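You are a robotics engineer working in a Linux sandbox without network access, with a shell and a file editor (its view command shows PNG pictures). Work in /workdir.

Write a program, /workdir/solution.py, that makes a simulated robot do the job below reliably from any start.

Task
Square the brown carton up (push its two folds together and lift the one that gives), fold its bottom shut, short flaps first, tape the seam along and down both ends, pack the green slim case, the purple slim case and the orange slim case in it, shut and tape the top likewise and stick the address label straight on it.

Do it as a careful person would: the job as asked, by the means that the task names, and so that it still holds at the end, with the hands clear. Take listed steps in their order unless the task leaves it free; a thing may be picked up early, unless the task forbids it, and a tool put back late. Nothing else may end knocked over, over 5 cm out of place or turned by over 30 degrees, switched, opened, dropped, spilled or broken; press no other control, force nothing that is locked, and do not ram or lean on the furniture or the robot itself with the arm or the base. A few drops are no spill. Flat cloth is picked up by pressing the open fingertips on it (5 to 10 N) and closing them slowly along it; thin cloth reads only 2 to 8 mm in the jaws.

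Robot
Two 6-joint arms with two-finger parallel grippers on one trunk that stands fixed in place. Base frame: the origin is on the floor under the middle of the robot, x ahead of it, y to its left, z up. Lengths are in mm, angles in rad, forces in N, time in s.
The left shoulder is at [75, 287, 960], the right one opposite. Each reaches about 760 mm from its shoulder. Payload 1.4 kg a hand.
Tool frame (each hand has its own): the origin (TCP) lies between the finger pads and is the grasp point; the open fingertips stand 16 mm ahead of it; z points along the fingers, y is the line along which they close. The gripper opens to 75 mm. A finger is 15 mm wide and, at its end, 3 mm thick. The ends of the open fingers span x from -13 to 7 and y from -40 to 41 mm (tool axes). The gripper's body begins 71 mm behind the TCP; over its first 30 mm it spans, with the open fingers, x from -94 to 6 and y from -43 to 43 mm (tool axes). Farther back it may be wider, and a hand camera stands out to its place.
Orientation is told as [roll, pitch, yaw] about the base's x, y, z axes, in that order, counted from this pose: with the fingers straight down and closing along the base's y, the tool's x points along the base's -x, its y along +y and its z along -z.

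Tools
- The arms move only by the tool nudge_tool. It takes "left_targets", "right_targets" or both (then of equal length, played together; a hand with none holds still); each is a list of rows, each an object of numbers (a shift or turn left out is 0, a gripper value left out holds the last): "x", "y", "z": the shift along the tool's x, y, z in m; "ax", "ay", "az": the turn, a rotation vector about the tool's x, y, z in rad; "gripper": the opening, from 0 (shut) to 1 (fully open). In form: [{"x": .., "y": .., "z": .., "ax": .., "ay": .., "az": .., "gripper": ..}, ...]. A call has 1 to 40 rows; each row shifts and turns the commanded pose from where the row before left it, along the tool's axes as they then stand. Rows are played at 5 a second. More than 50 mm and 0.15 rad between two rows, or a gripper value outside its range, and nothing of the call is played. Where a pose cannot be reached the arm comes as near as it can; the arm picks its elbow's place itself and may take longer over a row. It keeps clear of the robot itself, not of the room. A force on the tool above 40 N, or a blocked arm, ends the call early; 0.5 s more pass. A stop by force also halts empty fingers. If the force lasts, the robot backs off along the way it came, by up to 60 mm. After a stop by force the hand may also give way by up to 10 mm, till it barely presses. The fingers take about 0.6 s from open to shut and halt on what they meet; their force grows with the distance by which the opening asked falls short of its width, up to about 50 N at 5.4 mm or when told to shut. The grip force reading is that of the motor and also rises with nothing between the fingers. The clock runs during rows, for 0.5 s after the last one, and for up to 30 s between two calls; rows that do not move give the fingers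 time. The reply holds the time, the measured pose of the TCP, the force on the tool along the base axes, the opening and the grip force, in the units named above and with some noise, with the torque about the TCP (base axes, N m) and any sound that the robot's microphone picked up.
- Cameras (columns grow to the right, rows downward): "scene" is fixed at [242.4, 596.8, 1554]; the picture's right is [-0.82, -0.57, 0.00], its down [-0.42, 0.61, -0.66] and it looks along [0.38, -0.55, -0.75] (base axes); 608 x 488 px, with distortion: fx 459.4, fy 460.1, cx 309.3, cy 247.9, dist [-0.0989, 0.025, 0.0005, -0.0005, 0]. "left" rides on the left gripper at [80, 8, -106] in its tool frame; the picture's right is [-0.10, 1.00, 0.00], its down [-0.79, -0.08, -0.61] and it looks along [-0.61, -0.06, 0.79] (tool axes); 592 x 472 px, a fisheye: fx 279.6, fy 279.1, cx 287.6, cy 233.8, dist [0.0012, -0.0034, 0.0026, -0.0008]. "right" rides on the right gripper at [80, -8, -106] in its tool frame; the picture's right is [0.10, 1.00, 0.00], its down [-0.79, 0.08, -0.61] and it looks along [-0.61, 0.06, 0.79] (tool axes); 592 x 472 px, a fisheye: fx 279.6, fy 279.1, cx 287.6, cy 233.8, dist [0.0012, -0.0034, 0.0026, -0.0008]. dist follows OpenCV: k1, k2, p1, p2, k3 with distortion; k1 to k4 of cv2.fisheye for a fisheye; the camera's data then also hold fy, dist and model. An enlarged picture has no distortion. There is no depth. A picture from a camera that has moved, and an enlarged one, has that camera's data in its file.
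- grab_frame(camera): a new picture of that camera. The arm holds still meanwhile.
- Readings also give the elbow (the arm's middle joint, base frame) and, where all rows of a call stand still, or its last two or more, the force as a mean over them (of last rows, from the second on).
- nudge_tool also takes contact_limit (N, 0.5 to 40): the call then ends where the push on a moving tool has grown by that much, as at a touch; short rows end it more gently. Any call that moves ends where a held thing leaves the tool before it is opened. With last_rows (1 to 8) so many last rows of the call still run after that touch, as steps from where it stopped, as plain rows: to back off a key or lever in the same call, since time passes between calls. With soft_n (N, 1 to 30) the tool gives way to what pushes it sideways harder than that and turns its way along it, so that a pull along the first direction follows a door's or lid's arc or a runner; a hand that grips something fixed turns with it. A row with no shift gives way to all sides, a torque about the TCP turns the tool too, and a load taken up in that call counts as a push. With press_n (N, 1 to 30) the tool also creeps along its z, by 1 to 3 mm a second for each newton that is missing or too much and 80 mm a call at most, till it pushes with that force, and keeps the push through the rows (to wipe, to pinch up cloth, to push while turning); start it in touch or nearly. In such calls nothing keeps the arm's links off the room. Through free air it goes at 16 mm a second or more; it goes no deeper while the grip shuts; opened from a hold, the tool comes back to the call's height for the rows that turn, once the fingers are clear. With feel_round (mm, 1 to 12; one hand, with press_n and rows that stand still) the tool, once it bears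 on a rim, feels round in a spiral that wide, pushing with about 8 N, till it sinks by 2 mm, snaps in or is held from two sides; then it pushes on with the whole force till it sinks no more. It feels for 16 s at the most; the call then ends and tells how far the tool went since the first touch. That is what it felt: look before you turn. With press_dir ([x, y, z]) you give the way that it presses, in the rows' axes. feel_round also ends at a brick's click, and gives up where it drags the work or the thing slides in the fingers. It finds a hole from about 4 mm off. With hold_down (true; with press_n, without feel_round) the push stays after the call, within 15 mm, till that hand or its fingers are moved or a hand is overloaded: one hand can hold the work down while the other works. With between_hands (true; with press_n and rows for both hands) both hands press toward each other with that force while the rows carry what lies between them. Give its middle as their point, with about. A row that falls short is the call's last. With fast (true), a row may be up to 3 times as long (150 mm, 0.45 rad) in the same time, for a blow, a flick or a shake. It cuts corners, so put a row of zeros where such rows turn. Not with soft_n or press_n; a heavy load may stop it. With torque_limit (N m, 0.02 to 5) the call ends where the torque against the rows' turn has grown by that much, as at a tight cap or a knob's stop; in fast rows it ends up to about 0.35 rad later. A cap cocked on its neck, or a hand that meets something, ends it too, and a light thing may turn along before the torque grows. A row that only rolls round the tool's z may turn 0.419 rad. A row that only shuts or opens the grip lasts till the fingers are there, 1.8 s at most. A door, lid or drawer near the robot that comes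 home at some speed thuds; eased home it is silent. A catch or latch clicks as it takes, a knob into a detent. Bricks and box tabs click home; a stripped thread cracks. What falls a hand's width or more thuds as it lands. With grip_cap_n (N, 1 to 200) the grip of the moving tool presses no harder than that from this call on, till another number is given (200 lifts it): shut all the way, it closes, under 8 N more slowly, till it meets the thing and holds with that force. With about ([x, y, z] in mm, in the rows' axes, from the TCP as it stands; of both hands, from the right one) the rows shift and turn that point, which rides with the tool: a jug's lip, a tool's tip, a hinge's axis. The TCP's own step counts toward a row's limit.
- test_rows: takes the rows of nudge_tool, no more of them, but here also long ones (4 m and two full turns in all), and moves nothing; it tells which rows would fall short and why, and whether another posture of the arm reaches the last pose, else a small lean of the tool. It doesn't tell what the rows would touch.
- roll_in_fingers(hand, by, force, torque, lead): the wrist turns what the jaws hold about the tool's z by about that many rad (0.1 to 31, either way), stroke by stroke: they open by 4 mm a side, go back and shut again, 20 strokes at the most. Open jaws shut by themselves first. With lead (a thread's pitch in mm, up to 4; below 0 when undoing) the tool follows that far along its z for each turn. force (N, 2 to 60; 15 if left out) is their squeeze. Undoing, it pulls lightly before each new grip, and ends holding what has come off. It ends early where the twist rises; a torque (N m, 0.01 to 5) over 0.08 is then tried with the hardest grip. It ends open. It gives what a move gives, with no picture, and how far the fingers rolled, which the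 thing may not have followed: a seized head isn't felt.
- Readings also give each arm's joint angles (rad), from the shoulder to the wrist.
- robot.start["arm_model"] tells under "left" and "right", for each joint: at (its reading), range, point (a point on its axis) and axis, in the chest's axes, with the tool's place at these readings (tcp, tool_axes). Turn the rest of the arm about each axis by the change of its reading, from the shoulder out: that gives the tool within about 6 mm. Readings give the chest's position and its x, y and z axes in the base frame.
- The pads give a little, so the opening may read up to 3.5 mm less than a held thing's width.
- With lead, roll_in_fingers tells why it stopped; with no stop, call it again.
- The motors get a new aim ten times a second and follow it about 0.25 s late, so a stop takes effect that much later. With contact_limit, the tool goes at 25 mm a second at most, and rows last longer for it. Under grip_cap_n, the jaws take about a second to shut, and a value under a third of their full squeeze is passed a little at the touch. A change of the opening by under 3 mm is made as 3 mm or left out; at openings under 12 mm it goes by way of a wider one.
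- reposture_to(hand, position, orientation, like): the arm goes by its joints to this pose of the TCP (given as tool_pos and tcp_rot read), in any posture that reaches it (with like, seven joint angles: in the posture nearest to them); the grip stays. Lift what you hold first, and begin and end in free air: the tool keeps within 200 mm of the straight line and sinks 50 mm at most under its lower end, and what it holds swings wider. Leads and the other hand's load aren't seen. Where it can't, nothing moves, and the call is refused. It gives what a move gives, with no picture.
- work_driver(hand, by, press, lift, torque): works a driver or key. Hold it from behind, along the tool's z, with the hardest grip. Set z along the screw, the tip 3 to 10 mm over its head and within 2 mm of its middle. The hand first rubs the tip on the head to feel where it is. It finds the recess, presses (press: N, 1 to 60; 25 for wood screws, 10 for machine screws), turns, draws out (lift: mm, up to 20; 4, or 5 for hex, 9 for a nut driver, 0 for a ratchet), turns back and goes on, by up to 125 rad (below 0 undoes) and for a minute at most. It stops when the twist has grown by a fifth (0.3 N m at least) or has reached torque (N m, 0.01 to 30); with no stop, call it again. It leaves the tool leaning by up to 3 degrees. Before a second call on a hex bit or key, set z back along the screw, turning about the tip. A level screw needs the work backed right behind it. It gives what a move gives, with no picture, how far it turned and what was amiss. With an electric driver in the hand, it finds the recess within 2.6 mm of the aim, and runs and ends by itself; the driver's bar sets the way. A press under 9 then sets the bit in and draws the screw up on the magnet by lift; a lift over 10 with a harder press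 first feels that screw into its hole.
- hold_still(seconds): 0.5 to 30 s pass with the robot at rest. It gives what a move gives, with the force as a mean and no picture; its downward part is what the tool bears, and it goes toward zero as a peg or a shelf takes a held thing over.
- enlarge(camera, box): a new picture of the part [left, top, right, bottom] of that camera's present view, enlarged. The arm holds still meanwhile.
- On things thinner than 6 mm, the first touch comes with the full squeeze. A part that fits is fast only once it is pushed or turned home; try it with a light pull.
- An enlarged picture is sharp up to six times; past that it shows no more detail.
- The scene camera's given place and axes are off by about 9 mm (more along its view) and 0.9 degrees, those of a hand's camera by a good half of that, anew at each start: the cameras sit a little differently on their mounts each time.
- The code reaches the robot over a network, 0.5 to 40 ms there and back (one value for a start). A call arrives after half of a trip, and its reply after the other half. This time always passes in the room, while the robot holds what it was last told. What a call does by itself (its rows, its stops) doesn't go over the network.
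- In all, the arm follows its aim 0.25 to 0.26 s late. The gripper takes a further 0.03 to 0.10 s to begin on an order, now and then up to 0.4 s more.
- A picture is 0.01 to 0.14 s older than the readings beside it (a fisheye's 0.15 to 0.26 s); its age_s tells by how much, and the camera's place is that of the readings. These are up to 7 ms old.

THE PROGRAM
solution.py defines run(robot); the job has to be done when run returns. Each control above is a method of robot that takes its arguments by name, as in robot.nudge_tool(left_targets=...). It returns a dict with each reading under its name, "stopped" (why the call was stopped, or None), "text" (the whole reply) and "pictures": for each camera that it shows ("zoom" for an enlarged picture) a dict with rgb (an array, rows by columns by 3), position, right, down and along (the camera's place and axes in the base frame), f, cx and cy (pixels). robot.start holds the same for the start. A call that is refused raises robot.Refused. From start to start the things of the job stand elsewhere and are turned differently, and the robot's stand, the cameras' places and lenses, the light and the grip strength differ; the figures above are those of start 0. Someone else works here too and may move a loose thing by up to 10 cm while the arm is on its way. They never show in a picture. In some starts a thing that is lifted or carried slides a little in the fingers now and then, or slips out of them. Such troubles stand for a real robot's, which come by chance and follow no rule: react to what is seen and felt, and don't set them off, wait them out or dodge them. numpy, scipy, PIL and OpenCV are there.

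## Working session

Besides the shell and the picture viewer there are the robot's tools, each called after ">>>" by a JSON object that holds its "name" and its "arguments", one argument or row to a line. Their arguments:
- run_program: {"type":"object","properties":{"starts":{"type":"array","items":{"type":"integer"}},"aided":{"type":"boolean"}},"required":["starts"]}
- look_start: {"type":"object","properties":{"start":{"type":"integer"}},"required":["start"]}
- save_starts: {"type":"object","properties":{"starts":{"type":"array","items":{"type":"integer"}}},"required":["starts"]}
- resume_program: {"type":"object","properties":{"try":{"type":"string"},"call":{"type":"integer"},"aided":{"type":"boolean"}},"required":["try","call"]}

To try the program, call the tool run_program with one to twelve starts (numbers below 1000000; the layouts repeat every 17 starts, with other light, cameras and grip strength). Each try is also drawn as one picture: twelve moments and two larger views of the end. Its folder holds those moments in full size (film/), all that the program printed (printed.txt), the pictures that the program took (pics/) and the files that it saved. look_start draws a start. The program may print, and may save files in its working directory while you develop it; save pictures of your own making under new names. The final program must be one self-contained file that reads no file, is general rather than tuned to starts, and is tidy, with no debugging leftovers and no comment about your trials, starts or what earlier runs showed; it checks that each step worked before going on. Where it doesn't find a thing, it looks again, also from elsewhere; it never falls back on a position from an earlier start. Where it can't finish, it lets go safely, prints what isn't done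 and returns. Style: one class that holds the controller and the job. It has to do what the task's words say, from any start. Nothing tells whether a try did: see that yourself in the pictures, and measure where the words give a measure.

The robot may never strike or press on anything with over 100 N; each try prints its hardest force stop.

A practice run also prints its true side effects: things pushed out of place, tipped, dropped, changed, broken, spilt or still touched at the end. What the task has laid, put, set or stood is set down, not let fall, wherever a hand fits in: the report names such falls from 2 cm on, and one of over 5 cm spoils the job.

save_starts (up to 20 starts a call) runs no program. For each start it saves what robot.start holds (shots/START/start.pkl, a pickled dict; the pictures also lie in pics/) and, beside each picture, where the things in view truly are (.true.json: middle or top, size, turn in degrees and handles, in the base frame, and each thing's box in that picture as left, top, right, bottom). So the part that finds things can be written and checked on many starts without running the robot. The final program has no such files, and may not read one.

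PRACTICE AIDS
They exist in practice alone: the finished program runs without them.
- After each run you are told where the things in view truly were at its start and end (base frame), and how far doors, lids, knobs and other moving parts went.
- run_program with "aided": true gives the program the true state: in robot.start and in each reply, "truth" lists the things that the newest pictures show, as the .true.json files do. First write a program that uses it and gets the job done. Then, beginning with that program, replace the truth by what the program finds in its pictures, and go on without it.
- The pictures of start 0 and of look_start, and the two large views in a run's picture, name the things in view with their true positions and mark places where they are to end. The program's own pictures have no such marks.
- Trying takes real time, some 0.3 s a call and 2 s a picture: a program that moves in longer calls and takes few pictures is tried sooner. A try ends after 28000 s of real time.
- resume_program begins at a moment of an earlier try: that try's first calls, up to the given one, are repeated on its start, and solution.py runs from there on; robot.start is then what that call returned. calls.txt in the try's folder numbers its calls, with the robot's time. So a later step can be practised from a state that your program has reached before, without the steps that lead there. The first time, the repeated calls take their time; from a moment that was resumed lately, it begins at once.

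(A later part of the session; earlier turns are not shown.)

View /tmp/a.png

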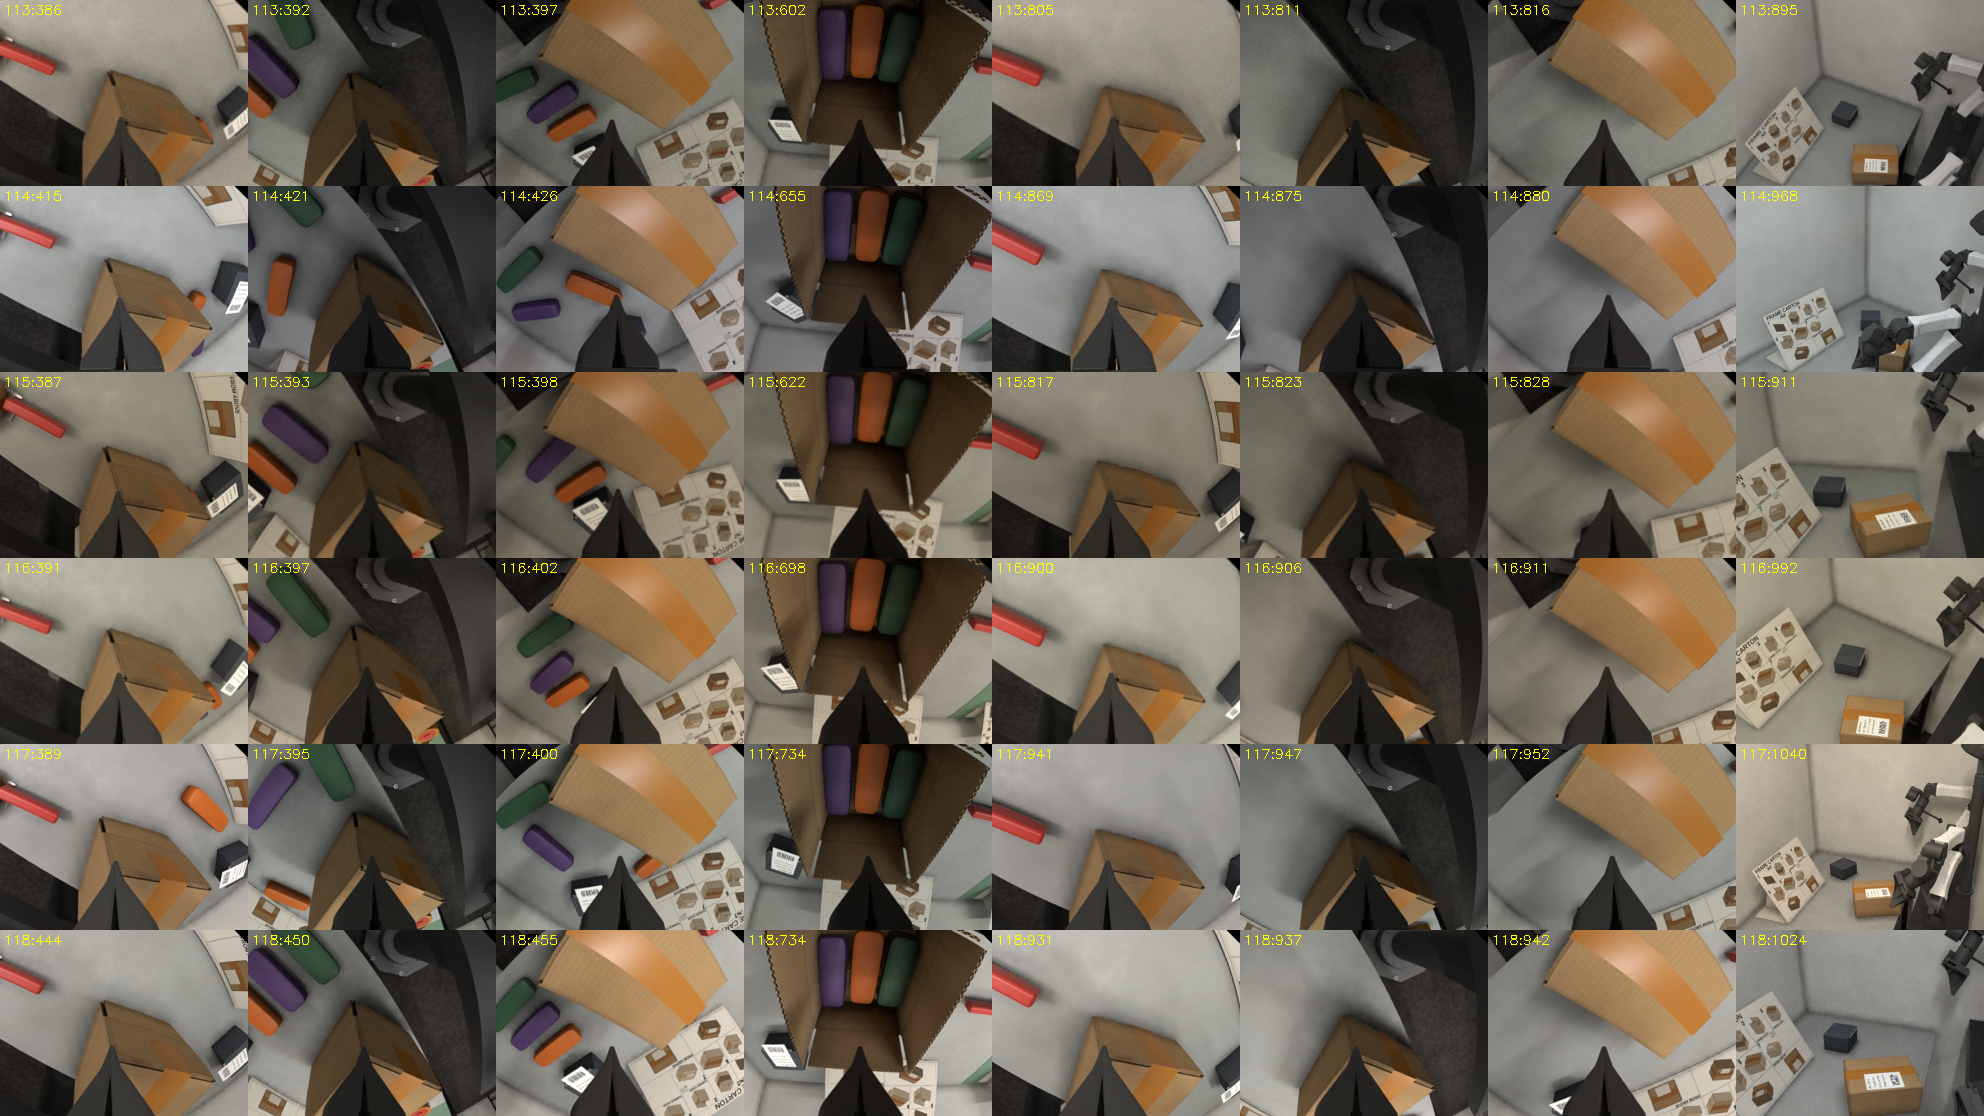

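View /tmp/b.png

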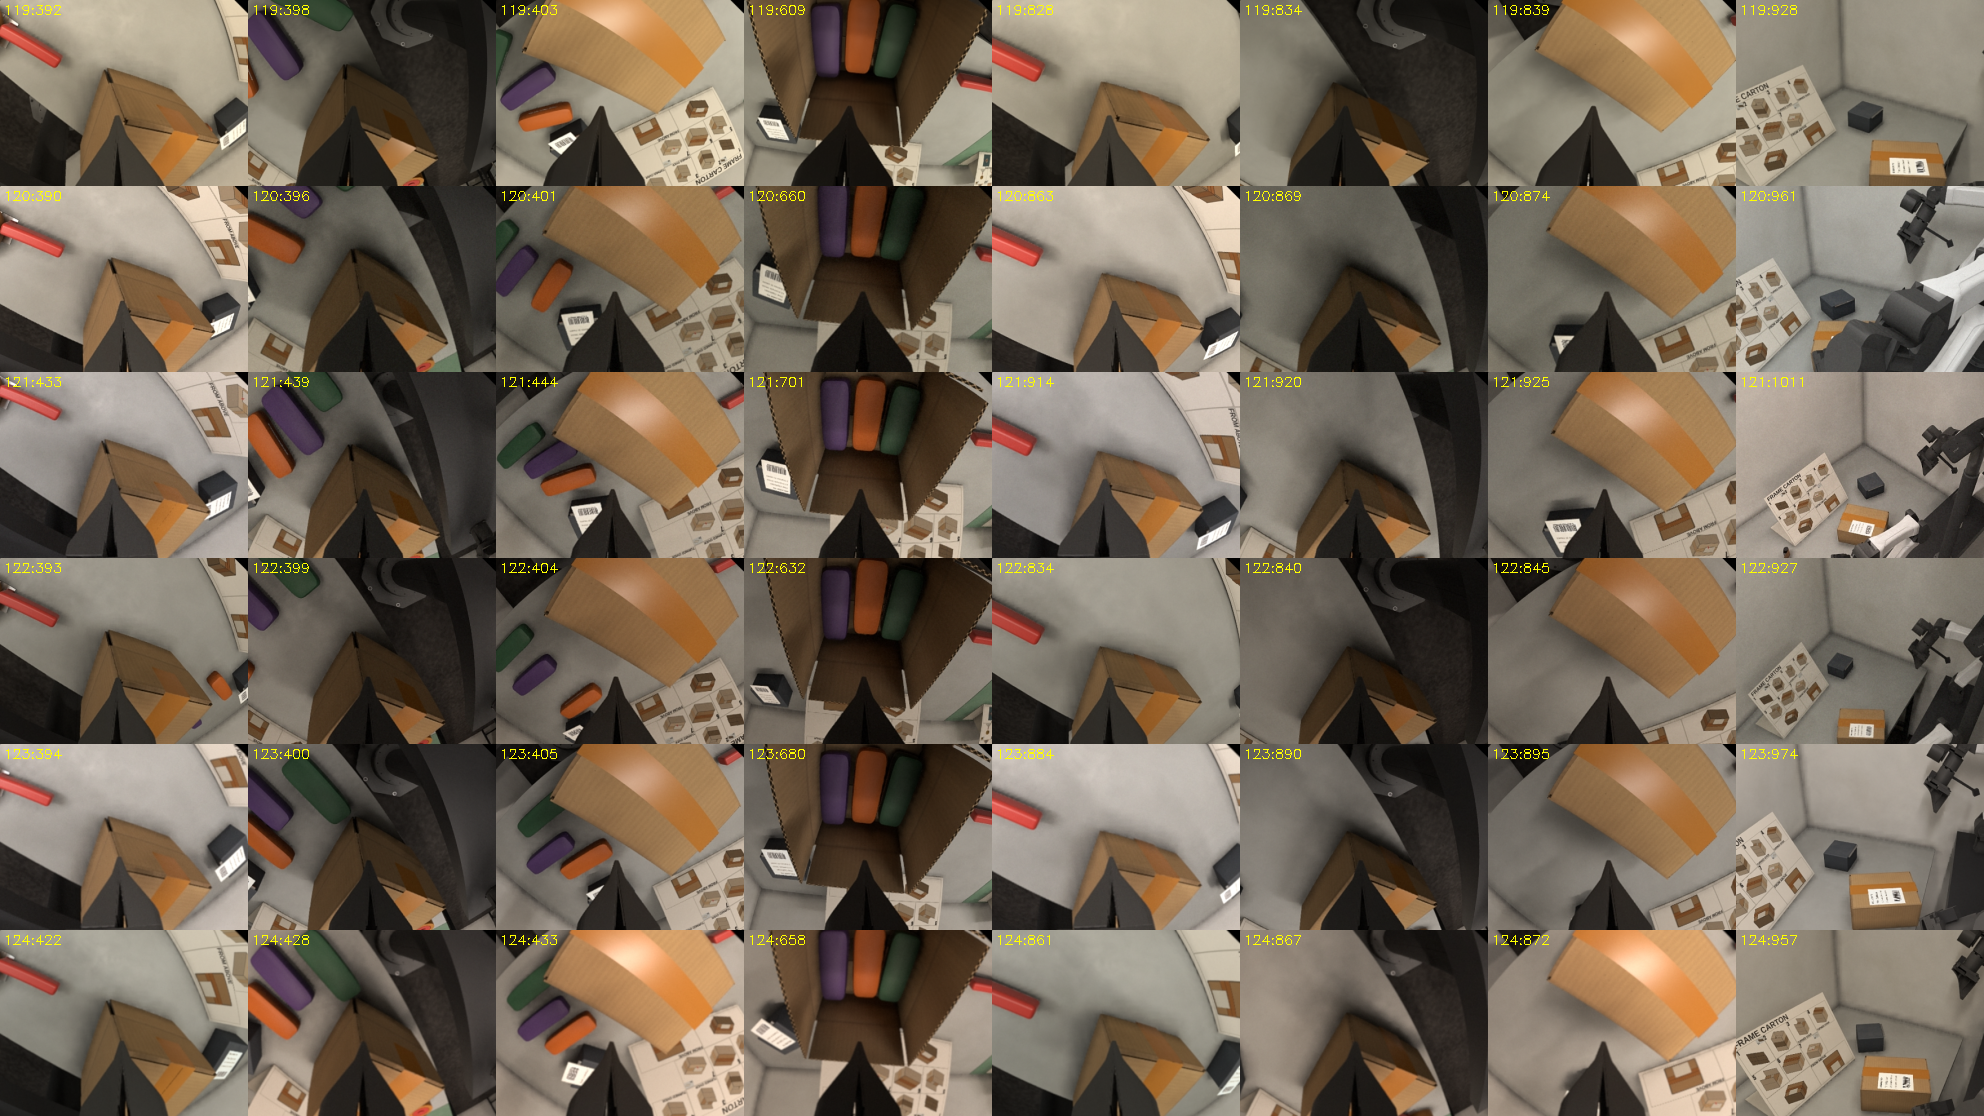

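```bash
cd /workdir; cmp solution.py dev/clean129.py && echo same; wc -l solution.py src/*.py; ls dev; ls runs | tail -20
```

```text
same
  1891 solution.py
   141 src/0_geometry.py
   143 src/1_vision.py
   249 src/2_shapes.py
   321 src/4_motion.py
    91 src/5_find.py
   237 src/6_open.py
    95 src/7_close.py
   237 src/8_tape.py
   200 src/90_pack.py
   106 src/91_label.py
    71 src/92_job.py
  3782 total
F
L
R
S
T
__pycache__
a.png
ba.py
base.py
build.py
cal2.py
cl.py
clean124.py
clean127.py
clean129.py
clear.py
dd.py
dry.py
e.py
ends.py
fake.py
fallback118.py
fd.py
fitcal.py
fitk.py
gap.py
guns.pk
h.py
job.py
kin.py
kin0.py
l.sh
last.sh
lay.py
lay2.py
lk.py
m0.png
m1.png
m2.png
mg.py
mo.py
mont.py
ov.py
parks.pk
pv.py
py
rect.py
s1.py
s2.py
s3.py
s4.py
s4a.py
s5.py
sol_full.py
t1.py
t2.py
t3.py
t4.py
t5.py
t7.py
t8.py
t9.py
tab.py
tp.py
tu.py
tu2.py
127_start106
127_start107
127_start108
127_start109
127_start111
127_start112
127_start97
128_start104
129_start113
129_start114
129_start115
129_start116
129_start117
129_start118
129_start119
129_start120
129_start121
129_start122
129_start123
129_start124
```

>>> {"name": "look_start", "arguments": {
  "start": 8
}}

```text
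clock: 0.0
left_tool_pos: [271.3, 289.7, 1026.3]
left_tcp_rot: [0.007, -0.005, -0.007]
left_force: [-0.6, -0.6, -0.2]
left_wrist_torque: [-0.02, 0.0, 0.0]
left_grip_width: 75.0
left_grip_force: 0.1
left_joint angles: [0.045, -0.054, 0.0, 1.693, 1.497, 1.578, 0.038]
left_elbow: [66.1, 299.9, 1224.0]
right_tool_pos: [270.7, 20.9, 956.2]
right_tcp_rot: [0.002, -0.002, 0.016]
right_force: [0.0, 0.8, -0.1]
right_wrist_torque: [0.01, 0.02, -0.01]
right_grip_width: 75.0
right_grip_force: 0.0
right_joint angles: [0.901, 0.548, 0.0, 1.218, 1.372, 1.571, 0.885]
right_elbow: [158.1, -176.0, 1184.9]
chest position: [0.0, 0.0, 959.8]
chest axes: [[1.0, 0.0, 0.0], [0.0, 1.0, 0.0], [0.0, 0.0, 1.0]]
pictures: runs/130_start8/pics/000_scene.png, runs/130_start8/pics/000_right.png, runs/130_start8/pics/000_left.png
```

View /workdir/runs/130_start8/pics/000_scene.png

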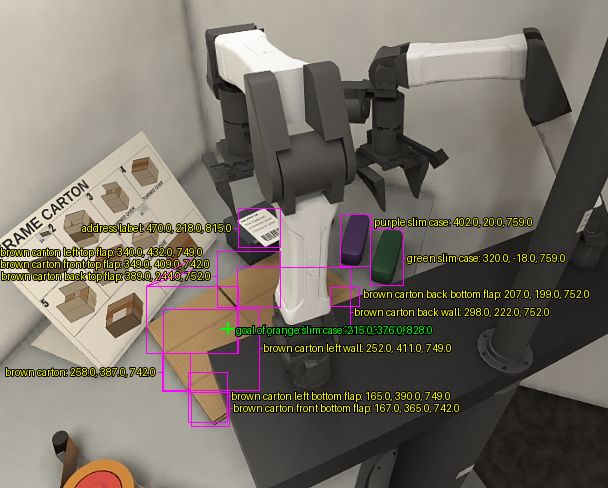

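```bash
cd /workdir; cat src/0_geometry.py src/1_vision.py
```

```text
"""Sets up a flat carton, packs three cases into it, tapes it shut and labels it.

Lengths are in mm, forces in N, joint angles in rad and all other angles in degrees.
"""
from collections import namedtuple

import cv2
import numpy as np
from scipy.optimize import lsq_linear
from scipy.spatial.transform import Rotation

HANDS = ('left', 'right')
CAMERAS = HANDS + ('scene',)
SIDE = {'left': 1, 'right': -1}
X, Y, UP = np.eye(3)
ZERO = np.zeros(3)
FINGERS_DOWN = np.diag([-1., 1., -1.])
TABLE = 740.
TROUBLES = RuntimeError, ValueError, cv2.error

# The arms: joint ranges, servo stiffness (N m/rad), and the lag that friction leaves when a joint moves up or down.
LOW = np.array([-2.583, -1.536, 0.45, -1.536, 0.22, -2.059])
HIGH = np.array([3.019, 2.059, 3.054, 1.536, 2.92, 2.059])
STIFFNESS = np.array([80., 80., 80., 10., 10., 10.])
FRICTION_UP = np.array([7.5, 16.5, 15., 15.5, 15.5, 15.5]) / 1000
FRICTION_DOWN = np.array([-5., -21., -18., -19., -15., -12.]) / 1000
# What the motors do not read: the links' give per N m of gravity and per rad of servo lag, and the first joint's play.
SAG = np.radians([0., .05, .03, .27, .63, 1.3])
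FLEX = np.array([.05, .05, .03, .11, .17, .2])
PLAY = np.array([.0022, 0., 0., 0., 0., 0.])
TIP = np.array([-1., 0., 16.])

# The tool point `at` is to be at p, with the tool's axes R, and to push with `force` there.
Aim = namedtuple('Aim', 'p R at force grip', defaults=(TIP, ZERO, None))


def vec(*values):
    return np.array(values, float)


def length(v):
    return float(np.sqrt(np.dot(v, v)))


def unit(v):
    return np.asarray(v, float) / length(v)


def cross(a, b):
    return vec(a[1] * b[2] - a[2] * b[1], a[2] * b[0] - a[0] * b[2], a[0] * b[1] - a[1] * b[0])


def cos(degrees):
    return np.cos(np.radians(degrees))


def sin(degrees):
    return np.sin(np.radians(degrees))


def heading(v):
    return float(np.degrees(np.arctan2(v[1], v[0])))


def matrix(rotation_vector):
    return cv2.Rodrigues(np.asarray(rotation_vector, float))[0]


def rotvec(R):
    return Rotation.from_matrix(R).as_rotvec()


def turn(axis, degrees):
    return matrix(unit(axis) * np.radians(degrees))


def leaned(x, top=ZERO):
    """Tool axes with the fingers down and x along `x`, then the wrist leaned toward `top` by its length in degrees."""
    x = unit(x)
    return matrix(np.radians(cross(UP, top))) @ np.column_stack([x, cross(-UP, x), -UP])


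def shifted(aim, by=ZERO, **changes):
    return aim._replace(**{'p': aim.p + by, 'grip': None, **changes})


def chain(hand, q):
    """The joints' places and axes, and the TCP with the tool's axes."""
    s = SIDE[hand]
    base = vec(60, 300 * s, 960)
    swing = matrix(UP * -s * q[0])
    upper, fore, wrist = (swing @ matrix(Y * angle) for angle in np.cumsum(q[1:4]))
    neck = wrist @ matrix(X * -s * (q[4] - np.pi / 2))
    tool = neck @ matrix(UP * -s * q[5])
    shoulder = base + 20 * swing[:, 0]
    elbow = shoulder + 264 * upper[:, 2]
    pitch = elbow + fore @ vec(-60, 0, 245)
    centre = pitch + 74 * wrist[:, 2]
    axes = [-s * UP, swing[:, 1], swing[:, 1], swing[:, 1], -s * wrist[:, 0], -s * neck[:, 2]]
    places = [base, shoulder, elbow, pitch, centre, centre]
    return np.array(places), np.array(axes), centre + tool @ vec(44, 0, 166.3), tool


def forward(hand, q):
    return chain(hand, q)[2:]


def jacobian(hand, q, at=ZERO):
    """Motion of the tool point `at` (m) and turn of the tool per rad of each joint."""
    places, axes, p, R = chain(hand, q)
    return np.vstack([np.cross(axes, (p + R @ at - places) / 1000).T, axes.T])


def inverse(hand, p, R):
    s = SIDE[hand]
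    centre = p - R @ vec(44, 0, 166.3) - vec(60, 300 * s, 960)
    yaw = np.arctan2(centre[1], centre[0])
    M = matrix(UP * -yaw) @ R
    pitch = (np.arctan2(M[0, 2], M[2, 2]) + .5) % (2 * np.pi) - .5
    side = -np.arcsin(np.clip(M[1, 2], -1, 1))
    N = matrix(X * -side) @ matrix(Y * -pitch) @ M
    out, high = np.hypot(*centre[:2]) - 20 - 74 * np.sin(pitch), centre[2] - 74 * np.cos(pitch)
    fore = np.hypot(60, 245)
    bend = np.arccos(np.clip((out ** 2 + high ** 2 - 264 ** 2 - fore ** 2) / (2 * 264 * fore), -1, 1))
    q2 = np.arctan2(out, high) - np.arctan2(fore * np.sin(bend), 264 + fore * np.cos(bend))
    q3 = bend + np.arctan2(60, 245)
    return vec(-s * yaw, q2, q3, pitch - q2 - q3, np.pi / 2 - s * side, -s * np.arctan2(N[1, 0], N[0, 0]))


def gravity(hand, q):
    """The torque of the arm's own weight on each joint."""
    places, axes, p, R = chain(hand, q)
    centres = np.vstack([(places[1:4] + places[2:5]) / 2, places[4], p + R @ vec(-35, 0, -95)])
    weights = np.triu(np.tile(9.81 * vec(1.2, 1., .4, .4, .7), (6, 1)), -1)
    levers = (weights @ centres - weights.sum(1)[:, None] * places) / 1000
    return (np.cross(levers, -UP) * axes).sum(1)


def flex(hand, q, lag):
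    """How far the links stand from where the motors read them, their fixed offsets aside."""
    return SAG * gravity(hand, q) - FLEX * lag - PLAY * np.tanh(lag / .003)


# Joint angles (degrees) from which the cameras are calibrated; the first is the resting place.
SURVEY = {
    'left': [(-68, -42, 134, 56, 47, -86), (38, 31, 63, 74, 137, -82), (66, 38, 102, 63, 160, -56),
             (-11, -34, 149, -18, 90, -53), (48, 6, 161, -60, 143, -48), (56, 40, 61, 77, 158, 80),
             (39, 40, 46, 73, 130, 79), (44, 17, 76, 79, 105, 95), (43, 13, 65, 71, 91, 46),
             (-41, 1, 161, -31, 24, 109), (-18, 15, 161, -63, 59, 57), (12, -37, 153, -32, 71, 101),
             (-24, 24, 47, 79, 57, -25)],
    'right': [(0, -25, 116, 66, 75, 0), (52, 46, 61, 57, 149, -70), (66, 32, 49, 78, 160, -20),
              (43, -26, 107, 42, 94, -68), (12, -26, 104, 50, 55, -87), (59, 27, 145, -78, 142, -88),
              (46, 34, 137, -66, 103, -76), (-10, -37, 149, -3, 61, -32), (48, 16, 135, -63, 77, 82),
              (12, -1, 115, 70, 17, 72), (40, 30, 54, 73, 75, 92), (60, 14, 85, 60, 112, 107),
              (55, 57, 43, 59, 148, 44)]}
# Further postures from which either hand looks for what did not show.
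LOOKOUTS = (-25, -38, 128, 62, 78, -30), (14, 5, 95, 62, 88, 0), (35, 0, 95, 70, 105, 40)
# Likely size of each camera's errors: six joint offsets, shift and twist of the mount, focal length.
SPREAD = np.array([[.03] * 6 + [4.] * 3 + [.006] * 3 + [.005]] * 2 + [[0.] * 6 + [7.] * 3 + [.01] * 3 + [.005]])


def pixels(shot, local):
    """Pixels of points given in the camera's axes."""
    off_axis = np.hypot(local[..., 0], local[..., 1]) + 1e-9
    k = shot['dist']
    if shot['model'] == 'fisheye':
        angle = np.arctan2(off_axis, local[..., 2])
        radius = angle * np.polyval([*k[::-1], 1], np.minimum(angle, 1.4) ** 2)
    else:
        radius = off_axis / np.maximum(local[..., 2], .01 * off_axis)
        radius = radius * np.polyval([k[1], k[0], 1], np.minimum(radius, 1.2) ** 2)
    scale = vec(shot['f'], shot['fy']) / (1 + shot['stretch'])
    return local[..., :2] * (radius / off_axis)[..., None] * scale + (shot['cx'], shot['cy'])


def project(shot, points):
    return pixels(shot, (np.asarray(points, float) - shot['place']) @ shot['axes'])


def rays(shot, where):
    """Unit rays in the camera's axes through these pixels."""
    K = np.array([[shot['f'], 0, shot['cx']], [0, shot['fy'], shot['cy']], [0, 0, 1]])
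    undistort = cv2.fisheye.undistortPoints if shot['model'] == 'fisheye' else cv2.undistortPoints
    flat = undistort(np.asarray(where, float).reshape(-1, 1, 2), K, np.array(shot['dist'], float))[:, 0]
    along = np.column_stack([flat, np.ones(len(flat))])
    return along / np.linalg.norm(along, axis=1, keepdims=True)


def block(xs, ys, zs):
    return np.array([(x, y, z) for x in xs for y in ys for z in zs], float)


def rod(a, b, radius):
    side = unit(cross(b - a, vec(.3, .5, .8)))
    ring = [radius * (side * cos(t) + cross(unit(b - a), side) * sin(t)) for t in range(0, 360, 45)]
    return np.array([a + (b - a) * t + r for t in np.linspace(0, 1, 4) for r in ring])


def robot_parts(hand, q, opening):
    """Point clouds of the arm's convex parts: fingers, rail and motor first."""
    places, axes, p, R = chain(hand, q)
    profile = ((16, -5, 2), (-12, -31, 7), (-33, -50, 16), (-51, -95, 24), (-70, -95, 26))
    parts = [np.vstack([block((x, 7), (s * opening / 2, s * (opening / 2 + thick)), (z,)) for z, x, thick in pair])
             for s in (1, -1) for pair in zip(profile, profile[1:])]
    parts += [block((-97, -45, 7), (-44, 0, 44), (-68, -92)), rod(vec(-46, 0, -90), vec(-46, 0, -200), 34),
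              rod(vec(-20, 8 * SIDE[hand], -126), vec(105, 8 * SIDE[hand], -126), 22)]
    links = [rod(places[i] - 30 * unit(places[i + 1] - places[i]), places[i + 1] + 30 * unit(places[i + 1] - places[i]), 52)
             for i in (1, 2, 3)]
    bend = places[2] + turn(axes[2], -45) @ (places[3] - places[2]) * .3
    links += [np.vstack([rod(places[2], bend, 55), rod(bend, places[3], 45)]),
              rod(places[4], places[4] + 102 * SIDE[hand] * axes[4], 38)]
    return [part @ R.T + p for part in parts] + links


def hidden(shot, margin):
    """Where the arms, or the screens named in the picture, hide the room."""
    mask = np.zeros(shot['rgb'].shape[:2], np.uint8)
    parts = [part for hand, (q, opening) in shot['arms'].items()
             for part in robot_parts(hand, q, opening)[:9 if hand == shot['camera'] else None]]
    for part in parts + shot.get('screens', []):
        local = (part - shot['place']) @ shot['axes']
        local = local[local[:, 2] > .1 * np.linalg.norm(local, axis=1)]
        if len(local) > 2:
            cv2.fillConvexPoly(mask, cv2.convexHull(pixels(shot, local).astype(np.int32)), 1)
    return cv2.dilate(mask, np.ones((2 * margin + 1,) * 2, np.uint8)) > 0


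def features(shot):
    """Rays and descriptors of the picture's landmarks."""
    grey = cv2.resize(cv2.cvtColor(shot['rgb'], cv2.COLOR_RGB2GRAY), None, fx=2, fy=2, interpolation=cv2.INTER_CUBIC)
    free = cv2.resize((~hidden(shot, 20)).astype(np.uint8), None, fx=2, fy=2, interpolation=cv2.INTER_NEAREST)
    points, looks = cv2.SIFT_create(1500, contrastThreshold=.02, enable_precise_upscale=True).detectAndCompute(grey, free)
    if len(points) < 2:
        return np.tile(UP, (2, 1)), np.zeros((2, 128), np.float32)
    return rays(shot, np.array([point.pt for point in points]) / 2 - .25), np.sqrt(looks / looks.sum(1, keepdims=True))


def matches(a, b):
    """Index pairs of the landmarks that two pictures share."""
    alike = a['looks'] @ b['looks'].T
    j = alike.argmax(1)
    second, first = np.partition(alike, -2, 1)[:, -2:].T
    i = np.flatnonzero((alike.argmax(0)[j] == np.arange(len(j))) & (1 - first < .6 * (1 - second)))
    A, B = a['rays'][i], b['rays'][j[i]]
    skew = np.cross(A @ a['axes'].T, B @ b['axes'].T) @ unit(a['place'] - b['place'] + 1e-6)
    keep = (A[:, 2] > .3) & (B[:, 2] > .3) & (abs(skew) < .15)
    if keep.sum() < 15:
        return []
    i, A, B = i[keep], A[keep], B[keep]
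    agree = cv2.findEssentialMat(A[:, :2] / A[:, 2:], B[:, :2] / B[:, 2:], np.eye(3), cv2.RANSAC, .999, .004)[1]
    return [] if agree is None or agree.sum() < 14 else [(k, j[k]) for k in i[agree.ravel() > 0]]


def sightings(shots):
    """Picture number, landmark number and ray for each sighting of a landmark seen at least three times."""
    leader, groups = {}, {}

    def root(key):
        while leader.setdefault(key, key) != key:
            key = leader[key]
        return key

    shots = [dict(shot, **dict(zip(('rays', 'looks'), features(shot)))) for shot in shots]
    for a in range(len(shots)):
        for b in range(a):
            for i, j in matches(shots[a], shots[b]):
                leader[root((a, i))] = root((b, j))
    for key in list(leader):
        groups.setdefault(root(key), []).append(key)
    tracks = [[key for key in group if sum(key[0] == other[0] for other in group) == 1] for group in groups.values()]
    tracks = [t for t in tracks if len(t) >= 3 and np.ptp([shots[a]['place'] for a, _ in t], axis=0).max() > 60]
    if len(tracks) < 40:
        raise RuntimeError('too few landmarks to calibrate the cameras')
    seen = [(a, n, shots[a]['rays'][i]) for n, track in enumerate(tracks) for a, i in track]
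    return [np.array(column) for column in zip(*seen)]


def ray_misses(origins, directions, landmark, weights):
    """Each ray's angular miss of the point nearest to all rays of its landmark."""
    across = (np.eye(3) - directions[:, :, None] * directions[:, None]) * weights[:, None, None]
    terms = np.concatenate([across, across @ origins[:, :, None]], 2)
    sums = np.add.reduceat(terms, np.flatnonzero(np.diff(landmark, prepend=-1)))
    points = np.linalg.solve(sums[:, :, :3] + 1e-9 * np.eye(3), sums[:, :, 3:])[landmark, :, 0] - origins
    return points / np.linalg.norm(points, axis=1, keepdims=True) - directions
```

```bash
cd /workdir; cat src/5_find.py src/92_job.py
```

```text
    # ---- Finding things ----

    def looks(self, cameras=CAMERAS):
        return [self.look(camera) for camera in cameras]

    def search(self, see, cameras=CAMERAS, shots=None):
        """What `see` makes of these cameras' pictures. While that is None, their hands look from elsewhere."""
        found = see(shots or self.looks(cameras))
        if found is not None or 'scene' not in cameras:
            return found
        free = [hand for hand in HANDS if hand in cameras]
        before = {hand: self.aim[hand] for hand in free}
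        self.retreat(*free)
        above = {hand: self.aim[hand] for hand in free}
        for degrees in LOOKOUTS[:len(free) + 1]:
            if found is None:
                self.move(**{hand: self.posture(hand, degrees, None) for hand in free}, by_joints=True, rest=2)
                found = see(self.looks(cameras))
        self.together(above, by_joints=True)
        self.together(before)
        return found

    def spot(self, name, shots, near=None):
        """Place and heading of a thing on the table, or None if these pictures do not show it."""
        kind, shape, size, height, radius = THINGS[name]
        shots = [dict(shot, screens=shot['screens'] + self.screens) for shot in shots]
        centre, reach = (vec(500, 100, 0), 560) if near is None else (vec(*near[:2], 0), radius + 110)
        guess = sweep(shots, kind, size, centre + UP * (self.table + height), reach) - (0, 0, height, 0)
        flips = (0,) if shape is not gun_shape else (0, 180) if near is None else (180 * (cos(guess[3] - near[3]) < 0),)
        starts = [guess + (0, 0, 0, flip) for flip in flips] + [near] * (shape is gun_shape and near is not None)
        fits = [fit(shots, kind, shape, np.r_[start[:2], self.table, start[3]], (6, 6, 2 * (len(shots) > 1), 3), radius)
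                for start in starts]
        fits = [(place, quality, leftover(shots, kind, shape(*place), radius)) for place, quality in fits]
        place, quality, left = max(fits, key=lambda found: found[1] - found[2])
        least, most = (.7, .12) if len(shots) == 1 else {'card': (.5, np.inf), 'white': (.35, .3)}.get(kind, (.5, .3))
        plain = quality > least and left < most
        return place if plain and abs(place[2] - self.table) < 25 else None

    def find(self, name, cameras=CAMERAS, shots=None):
        """Where a thing lies now. It is sought where it lay before, and then all over the table.

        For what is to be gripped, the camera of a hand close by counts first, since it shares that hand's errors.
        """

        def see(pictures):
            near = self.places.get(name)
            alone = [[shot] for shot in pictures if name in ('tape gun', *CASES)]
            close = [shots for shots in alone if near is not None and length(shots[0]['place'] - near[:3]) < 310]
            trials = [(shots, near) for shots in (*close, pictures)] + [(pictures, None)] * (near is not None)
            for trial in trials + [(shots, near) for shots in alone]:
                if (found := self.spot(name, *trial)) is not None:
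                    return found

        place = self.search(see, cameras, shots)
        self.require(place is not None, f'the {name} was not found')
        self.places[name] = place
        return place

    def retreat(self, *hands, height=300):
        """Lifts these hands straight up till they pass over all that stands on the table."""
        for hand in hands:
            self.aim_here(hand)
        low = {hand: self.table + height - self.point(hand)[2] for hand in hands}
        if any(rise > 0 for rise in low.values()):
            self.move(**{hand: shifted(self.aim[hand], UP * rise) for hand, rise in low.items() if rise > 0})

    def come_to(self, find, hover):
        """Takes the hands to hover(place) and looks again, till the thing is still where they went."""
        place = find()
        for _ in range(4):
            self.move(**hover(place), by_joints=True, rest=2)
            earlier, place = place, find()
            if length(place[:2] - earlier[:2]) < 15:
                return place
        raise RuntimeError('a thing kept moving')

    def match(self, shape, guesses, steps, shots):
        """The values of the carton's shape near one of the guesses, or None if the pictures show no such shape."""
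        fits = [fit(shots, 'card', shape, guess, steps, 290) for guess in guesses]
        fits = [(values, quality, leftover(shots, 'card', shape(*values), 290)) for values, quality in fits]
        values, quality, left = max(fits, key=lambda found: found[1] - 2 * found[2])
        if quality < .85 - .05 * len(self.packed) or left > .06:
            return None
        self.screens = shape(*values)
        return values

    def follow(self, shape, guesses, steps, cameras=CAMERAS):
        values = self.search(lambda shots: self.match(shape, guesses, steps, shots), cameras)
        self.require(values is not None, 'the carton is not as it should be')
        return values

    # ---- The job ----

    def let_go(self):
        """Sets down or releases what the hands hold, and takes them clear."""
        self.call('hold_still', seconds=1)
        for hand in HANDS:
            if self.opening(hand) < 12 and self.held[hand] != 'address label':
                self.held[hand] = None
        ways = {hand: [Aim(self.point(hand), self.aim[hand].R, self.aim[hand].at,
                           grip=None if self.held[hand] else self.opening(hand) + 12)] for hand in HANDS}
        upright = self.held['left'] and self.aim['left'].R[2, 0] < -.4
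        if self.held['left']:
            rise = np.clip(self.box()[0][2] + 150 - self.point('left', ROLLER)[2], 0, 200 if upright else 40)
            aside = upright * max(110 - self.on_carton('left')[1], 0) * self.box()[2]
            ways['left'] += [shifted(ways['left'][0], by) for by in (rise * UP, rise * UP + aside)]
        self.move(**ways, step=15, rest=4)
        if 'carton' in self.places and tuple(self.places['carton'][4:7]) == (90, 0, 0):
            self.leave_carton()
        if self.held['left']:
            self.retreat('right')
            self.park('right')
            if upright:
                self.go('left', *self.gun_aside())
            self.regain_command('left')
            self.lay_gun_down()
        self.retreat('right')
        self.retreat('left')
        self.park('left')
        if self.held['right'] in CASES:
            self.put_case_back(self.held['right'])
        elif self.held['right']:
            self.put_label_back()
        self.held['right'] = None
        self.park('right')

    def attempt(self, step, tries=6):
        """Does a step, and after each trouble lets go and begins it anew. Tells whether it got done."""
        for _ in range(tries):
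            try:
                step()
                return True
            except TROUBLES as trouble:
                print(f'Trouble: {trouble}.')
            for _ in range(3):
                try:
                    self.let_go()
                    break
                except TROUBLES as trouble:
                    print(f'Trouble in letting go: {trouble}.')
        return False

    def steps(self):
        return {'calibrating the cameras': self.calibrate, 'finding the things': self.take_stock,
                'squaring the carton up': self.set_up, 'shutting and taping the bottom': self.seal,
                'turning the carton over': self.set_upright, 'packing the cases': self.pack,
                'shutting and taping the top': self.seal, 'sticking the label on': self.label}

    def run(self):
        undone = self.steps()
        for name, step in self.steps().items():
            if not self.attempt(step):
                break
            del undone[name]
        if self.gun_home is not None and not self.attempt(lambda: self.slide_gun(self.gun_home)):
            undone['putting the tape gun back'] = None
        print('Not done: ' + ', '.join(undone) + '.' if undone else 'The carton is packed, taped and labelled.')


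def run(robot):
    CartonJob(robot).run()
```

```bash
cd /workdir; cat src/2_shapes.py
```

```text
def ramp(values, zero, one):
    return np.clip((values - zero) / (one - zero), 0, 1)


def table_colour(shot):
    """The commonest colourless shade on the table in this picture."""
    where = project(shot, block(np.arange(360, 640, 8), np.arange(-380, 580, 8), (TABLE,))).round().astype(int)
    where = where[((where >= 0) & (where < shot['rgb'].shape[1::-1])).all(1)]
    where = where[~hidden(shot, 5)[where[:, 1], where[:, 0]]]
    colours = np.log(cv2.blur(shot['rgb'], (3, 3))[where[:, 1], where[:, 0]] + 3.)
    colours = colours[colours[:, 1] > np.percentile(colours[:, 1], 80) - .45]
    warmth = colours[:, 0] - colours[:, 2]
    return np.median(colours[warmth < np.percentile(warmth, 15) + .12], 0)


def likeness(shot, kind):
    """Per pixel: 1 where it has the colour of `kind`, -1 where it has not, 0 where the picture cannot tell."""
    raw = cv2.GaussianBlur(shot['rgb'].astype(np.float32), (0, 0), .8)
    red, green, blue = np.moveaxis(np.log(raw + 3) - shot['table'], 2, 0)
    a, b = red - green, green - blue
    lit = ramp(np.maximum(red, green), -1.5, -1.1)
    if kind == 'card':
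        match = (2 * ramp(b, .07, .23) * ramp(a, -.05, .05) - 1) * ramp(a, .6, .5) * lit
    elif kind == 'red':
        match = 2 * ramp(a - b, .2, .45) * ramp(a, .25, .45) * ramp(b, -.25, -.15) * lit - 1
    elif kind == 'orange':
        match = 2 * ramp(a, .3, .5) * np.maximum(ramp(a - .6 * b, .1, .25), ramp(a, .56, .62)) * ramp(b, .15, .3) - 1
    elif kind == 'green':
        match = 2 * ramp(a, -.08, -.22) * ramp(green, -.1, -.3) - 1
    elif kind == 'purple':
        match = 2 * ramp(b, -.1, -.3) * ramp(a, 0, .08) - 1
    elif kind == 'dark':
        match = ramp(np.maximum(red, green), -.15, -.4)
    else:
        white = ramp(blue, .12, .32) * ramp(abs(b), .25, .15)
        match = 2 * cv2.morphologyEx(white, cv2.MORPH_CLOSE, np.ones((7, 7))) - 1
    return (match * ~hidden(shot, 3) * (raw.max(2) > 6)).astype(np.float32)


def sample(shot, image, points):
    """The image's values at a grid of points in the room; 0 outside the picture."""
    ahead = (points - shot['place']) @ shot['axes'][:, 2] > .3 * np.linalg.norm(points - shot['place'], axis=-1)
    return cv2.remap(image, project(shot, points).astype(np.float32), None, cv2.INTER_LINEAR) * ahead.astype(np.float32)


def plane(centre, u, v, half_u, half_v, step):
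    a, b = np.meshgrid(np.arange(-half_u, half_u + 1, step), np.arange(-half_v, half_v + 1, step))
    return centre + a[..., None] * u + b[..., None] * v


def sweep(shots, kind, size, centre, reach):
    """Middle and heading of the level rectangle near `centre` that best shows the colour, with none of it around.

    What is white has to be framed by the dark feeder as well.
    """
    maps = [likeness(shot, kind) for shot in shots]
    frames = [(kind == 'white') * likeness(shot, 'dark') / 2 - np.maximum(image, 0) for shot, image in zip(shots, maps)]
    inner, outer = (tuple(side // 4 + rim | 1 for side in size) for rim in (0, 10))
    best = []
    for angle in range(-90, 90, 6):
        grid = plane(centre, *turn(UP, angle)[:, :2].T, reach, reach, 4)
        votes, frame = (sum(sample(shot, image, grid) for shot, image in zip(shots, images)) for images in (maps, frames))
        within, around = (cv2.boxFilter(frame, -1, box, normalize=False) for box in (inner, outer))
        score = cv2.blur(votes, inner) + (around - within) / (np.prod(outer) - np.prod(inner))
        score[(grid[..., 0] < 190) & (abs(grid[..., 1]) < 480)] = -9
        best.append((score.max(), *grid.reshape(-1, 3)[score.argmax()], angle))
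    return np.array(max(best)[1:])


def window(shot, kind, centre, radius):
    """The colour's likeness as a lens without distortion would see it round `centre`, and that lens."""
    ahead = unit(centre - shot['place'])
    right = unit(cross(shot['axes'][:, 1], ahead))
    axes = np.column_stack([right, cross(ahead, right), ahead])
    distance = max(length(centre - shot['place']), .7 * radius)
    grid = plane(shot['place'] + distance * ahead, right, axes[:, 1], radius, radius, radius / 200)[:401, :401]
    return sample(shot, likeness(shot, kind), grid), shot['place'], axes, 200 * distance / radius


def outline(view, parts):
    image, place, axes, focal = view
    mask = np.zeros(image.shape, np.uint8)
    for part in parts:
        local = (part - place) @ axes
        corners = 200 + focal * local[:, :2] / np.maximum(local[:, 2:], 20)
        cv2.fillConvexPoly(mask, cv2.convexHull((16 * corners).astype(np.int32)), 1, cv2.LINE_8, 4)
    return mask


def fit(shots, kind, shape, start, steps, radius):
    """The values near `start` for which the convex parts of shape(*values) best cover the colour in all pictures.

    Also gives the share of the shape that shows the colour, from -1 to 1, in the pictures that see it.
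    """
    views = [window(shot, kind, np.vstack(shape(*start)).mean(0), radius) for shot in shots]

    def score(values):
        parts = shape(*values)
        return sum(np.vdot(view[0], outline(view, parts)) for view in views)

    values, best = np.array(start, float), score(start)
    for scale in .5 ** np.arange(6):
        for _ in range(12):
            before = values
            for step in np.diag(steps)[np.nonzero(steps)] * scale:
                for trial in (values + step, values - step):
                    if (found := score(trial)) > best + 30 * scale:
                        values, best = trial, found
                        break
            if values is before:
                break
    masks = [outline(view, shape(*values)) for view in views]
    seen = sum(np.vdot(abs(view[0]), mask) for view, mask in zip(views, masks))
    return values, best / max(seen, .25 * max(mask.sum() for mask in masks), 1)


def lying(points, x, y, z, angle):
    """Points of a thing's own frame, for that thing at this place and heading."""
    return points @ turn(UP, angle).T + vec(x, y, z)


def axes_of(place):
    """A thing's origin, and the level directions along and across its heading."""
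    return vec(*place[:3]), *turn(UP, place[3])[:, :2].T


def disc(x, y, radius, zs):
    return np.array([(x + radius * cos(t), y + radius * sin(t), z) for t in range(0, 360, 20) for z in zs])


def carton_panels(centre, u, v, w, upper=(0, 0, 0, 0), lower=(0, 0, 0, 0)):
    """Walls and flaps of the carton, whose axis is w; the flaps' angles are those at +u, -u, +v and -v."""
    panels = []
    walls = ((u, 113, v, 88, 47), (-u, 113, v, 88, 47), (v, 88, u, 113, 50.5), (-v, 88, u, 113, 50.5))
    for (out, away, along, half, high), *angles in zip(walls, upper, lower):
        edge = centre + out * away + np.outer((-1, 1), along) * half
        hinge = centre + out * away + np.outer((-1, 1), along) * (half - 9)
        panels.append(np.vstack([edge + w * high, edge - w * high]))
        for end, angle in zip((w, -w), angles):
            panels.append(np.vstack([hinge + end * high, hinge + end * (high + 86 * cos(angle)) - out * 86 * sin(angle)]))
    return panels


def flat_shape(*place):
    return [lying(block((-135.5, 135.5), (-194, 194), (1, 10)), *place)]


def tube_shape(x, y, z, angle, lower, lean, left, right):
    """The carton lying on a short wall, open toward the robot, its long walls leaning to the left by `lean`."""
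    foot, ahead, v = axes_of((x, y, z, angle))
    u = UP * cos(lean) + v * sin(lean)
    return carton_panels(foot + 113 * u, u, v, -ahead, (0, 0, left, right), (lower,) * 4)


def standing_shape(x, y, z, angle, lower, *upper):
    """The carton with its axis upright, z being the height of its walls' middle."""
    middle, u, v = axes_of((x, y, z, angle))
    return carton_panels(middle, u, v, UP, upper, (lower,) * 4)


def case_shape(*place):
    halves = (77, 18, 11), (69, 26, 11), (69, 18, 19), (73.5, 22.5, 15.5)
    return [lying(np.vstack([block((-a, a), (-b, b), (19 - c, 19 + c)) for a, b, c in halves]), *place)]


def gun_shape(*place):
    """The tape gun's red parts, handle and hub; its origin is under the handle's middle and it heads for its roller."""
    return [lying(block((-62, 62), (-11, 11), (17, 41)), *place), lying(disc(126, 25, 37, (55, 57)), *place)]


def label_shape(*place):
    return [lying(block((-57, 57), (-38, 38), (75,)), *place)]


def held_case(along, deep, pitch):
    """A case in the fingers, in the tool's frame; its values are zero where it lies as it was meant to be gripped."""
    return case_shape(-22, 0, -22, 0)[0] @ turn(Y, pitch).T + TIP + (along, 0, deep)


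def held_label(aside, along, twist):
    """The label as it droops from the fingers, in the tool's frame."""
    return block((-38, 38), (0,), (-15, 99)) @ (turn(Y, twist) @ turn(X, -9)).T + TIP + (aside, 0, along)


# Colour, shape, size and height of the patch to search for, and the radius that holds the thing.
THINGS = {'flat carton': ('card', flat_shape, (271, 386), 8, 280), 'tape gun': ('red', gun_shape, (124, 24), 35, 190),
          'address label': ('white', label_shape, (114, 76), 75, 110),
          **{colour + ' case': (colour, case_shape, (150, 50), 25, 130) for colour in ('green', 'purple', 'orange')}}
CASES = ('green case', 'purple case', 'orange case')
# The corners of the boxes that hold each thing, in its own frame.
BOXES = {'carton': [((-114, -89, -137), (114, 89, 137))], 'address label': [((-57, -60, 0), (86, 60, 80))],
         'tape gun': [((-62, -12, 0), (70, 12, 42)), ((70, -50, 0), (245, 80, 58))],
         **dict.fromkeys(CASES, [((-77, -26, 0), (77, 26, 38))])}
OPEN, SHUT = (0, 0, 0, 0), (90, 90, 90, 90)
TUBE_STEPS, STANDING_STEPS = (30, 30, 0, 5, 0, 5, 5, 5), (20, 20, 0, 4, 0, 0, 0, 4, 4)


def leftover(shots, kind, parts, radius):
    """How much of the colour shows just outside these parts, as a share of what shows inside."""
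    outside = inside = 0
    for shot in shots:
        view = window(shot, kind, np.vstack(parts).mean(0), radius)
        mask = outline(view, parts)
        rim = cv2.dilate(mask, np.ones((41, 41))) - cv2.dilate(mask, np.ones((7, 7)))
        outside += (view[0][rim > 0] > .5).sum()
        inside += (view[0][mask > 0] > .5).sum()
    return outside / max(inside, 1)


def tape_shown(shots, top, u, v):
    """For the near end, the seam and the far end: how much warmer or shinier than the card beside it each seen bit is."""
    faces = (-u, -UP, (12, 26, 40)), (UP, u, range(-100, 101, 20)), (u, -UP, (12, 26, 40))
    shown = [{} for _ in faces]
    for shot in shots:
        colours = cv2.split(np.log(cv2.blur(shot['rgb'], (3, 3)) + np.float32(3)) - np.float32(shot['table']))
        free = np.float32(~hidden(shot, 3))
        for bits, (out, along, places) in zip(shown, faces):
            for place in places:
                centre = top + 113.5 * u * (out @ u) + along * place
                grids = [plane(centre + aside * v, along, v, 3, 10, 2) for aside in (0, 48, -48)]
                middle, *sides = (vec(*(np.median(sample(shot, image, grid)) for image in colours), sample(shot, free, grid).mean())
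                                  for grid in grids)
                sides = [side for side in sides if side[3] > .8 and side[0] - side[2] > .15]
                if sides and middle[3] > .8 and unit(shot['place'] - centre) @ out > .2 + .4 * out[2]:
                    red, green, blue, _ = middle - np.mean(sides, 0)
                    bits[place] = max(bits.get(place, -1), red + max(-blue, red - green))
    return [np.array(list(bits.values())) for bits in shown]


# How the fingers' sloping edge meets each flap as it folds: the flap's angle, the offset along its hinge, the edge's
# rise, swing and roll, the flap's distance from the fingertips, and the downward force.
FOLDS = {'far': ((0, -10, 11, 15, 10, 34, 9), (12, -10, 11, 15, 10, 32, 9), (45, -10, 11, 15, 10, 26, 7),
                 (75, -10, 14, 15, 10, 22, 5), (90, -10, 32, 13, 9, 22, 5), (120, -10, 47, 9, 6, 22, 5)),
         'near': ((0, -12, 12, 18, -18, 34, 9), (12, -12, 12, 18, -18, 32, 9), (45, -12, 13, 18, -18, 26, 7),
                  (70, -12, 17, 18, -18, 22, 5), (85, -12, 22, 18, -18, 22, 6), (110, -12, 22, 18, -18, 22, 10)),
         'left': ((0, 0, 13, 0, 18, 32, 11), (12, 0, 13, 0, 18, 32, 11), (30, 5, 13, 0, 15, 30, 9),
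                  (50, 10, 13, 0, 12, 28, 9), (90, 20, 13, 0, 7, 24, 12)),
         'right': ((0, 60, -14, 0, 14, 22, 8), (20, 60, -14, 0, 14, 22, 9), (40, 60, -6, 0, 12, 22, 9),
                   (90, 40, 14, 0, 8, 18, 6))}
SKID, HEEL = unit((-45, 0, -49)), vec(-5, 0, 16)
# The tape gun in the left hand: its roller and its hub.
ROLLER, HUB = vec(186.5, 34.5, 0), disc(80, -25, 37, (-31,))
# The convex parts of each held thing, in the tool's frame.
HELD = {'tape gun': [block((-108, 16), (-11, 11), (-16, 8)), np.vstack([disc(80, -25, 56, (-33, 25)), disc(186, 30, 16, (-33, 25))])],
        'address label': [held_label(0, 0, 0)], **dict.fromkeys(CASES, [block((-101, 57), (-27, 27), (-7, 33))])}
# The weight of each held thing, and its centre in the tool's frame.
WEIGHTS = {'tape gun': (4.3, vec(75, -15, 0)), **dict.fromkeys(CASES, (.6, vec(-22, 0, 12)))}
```

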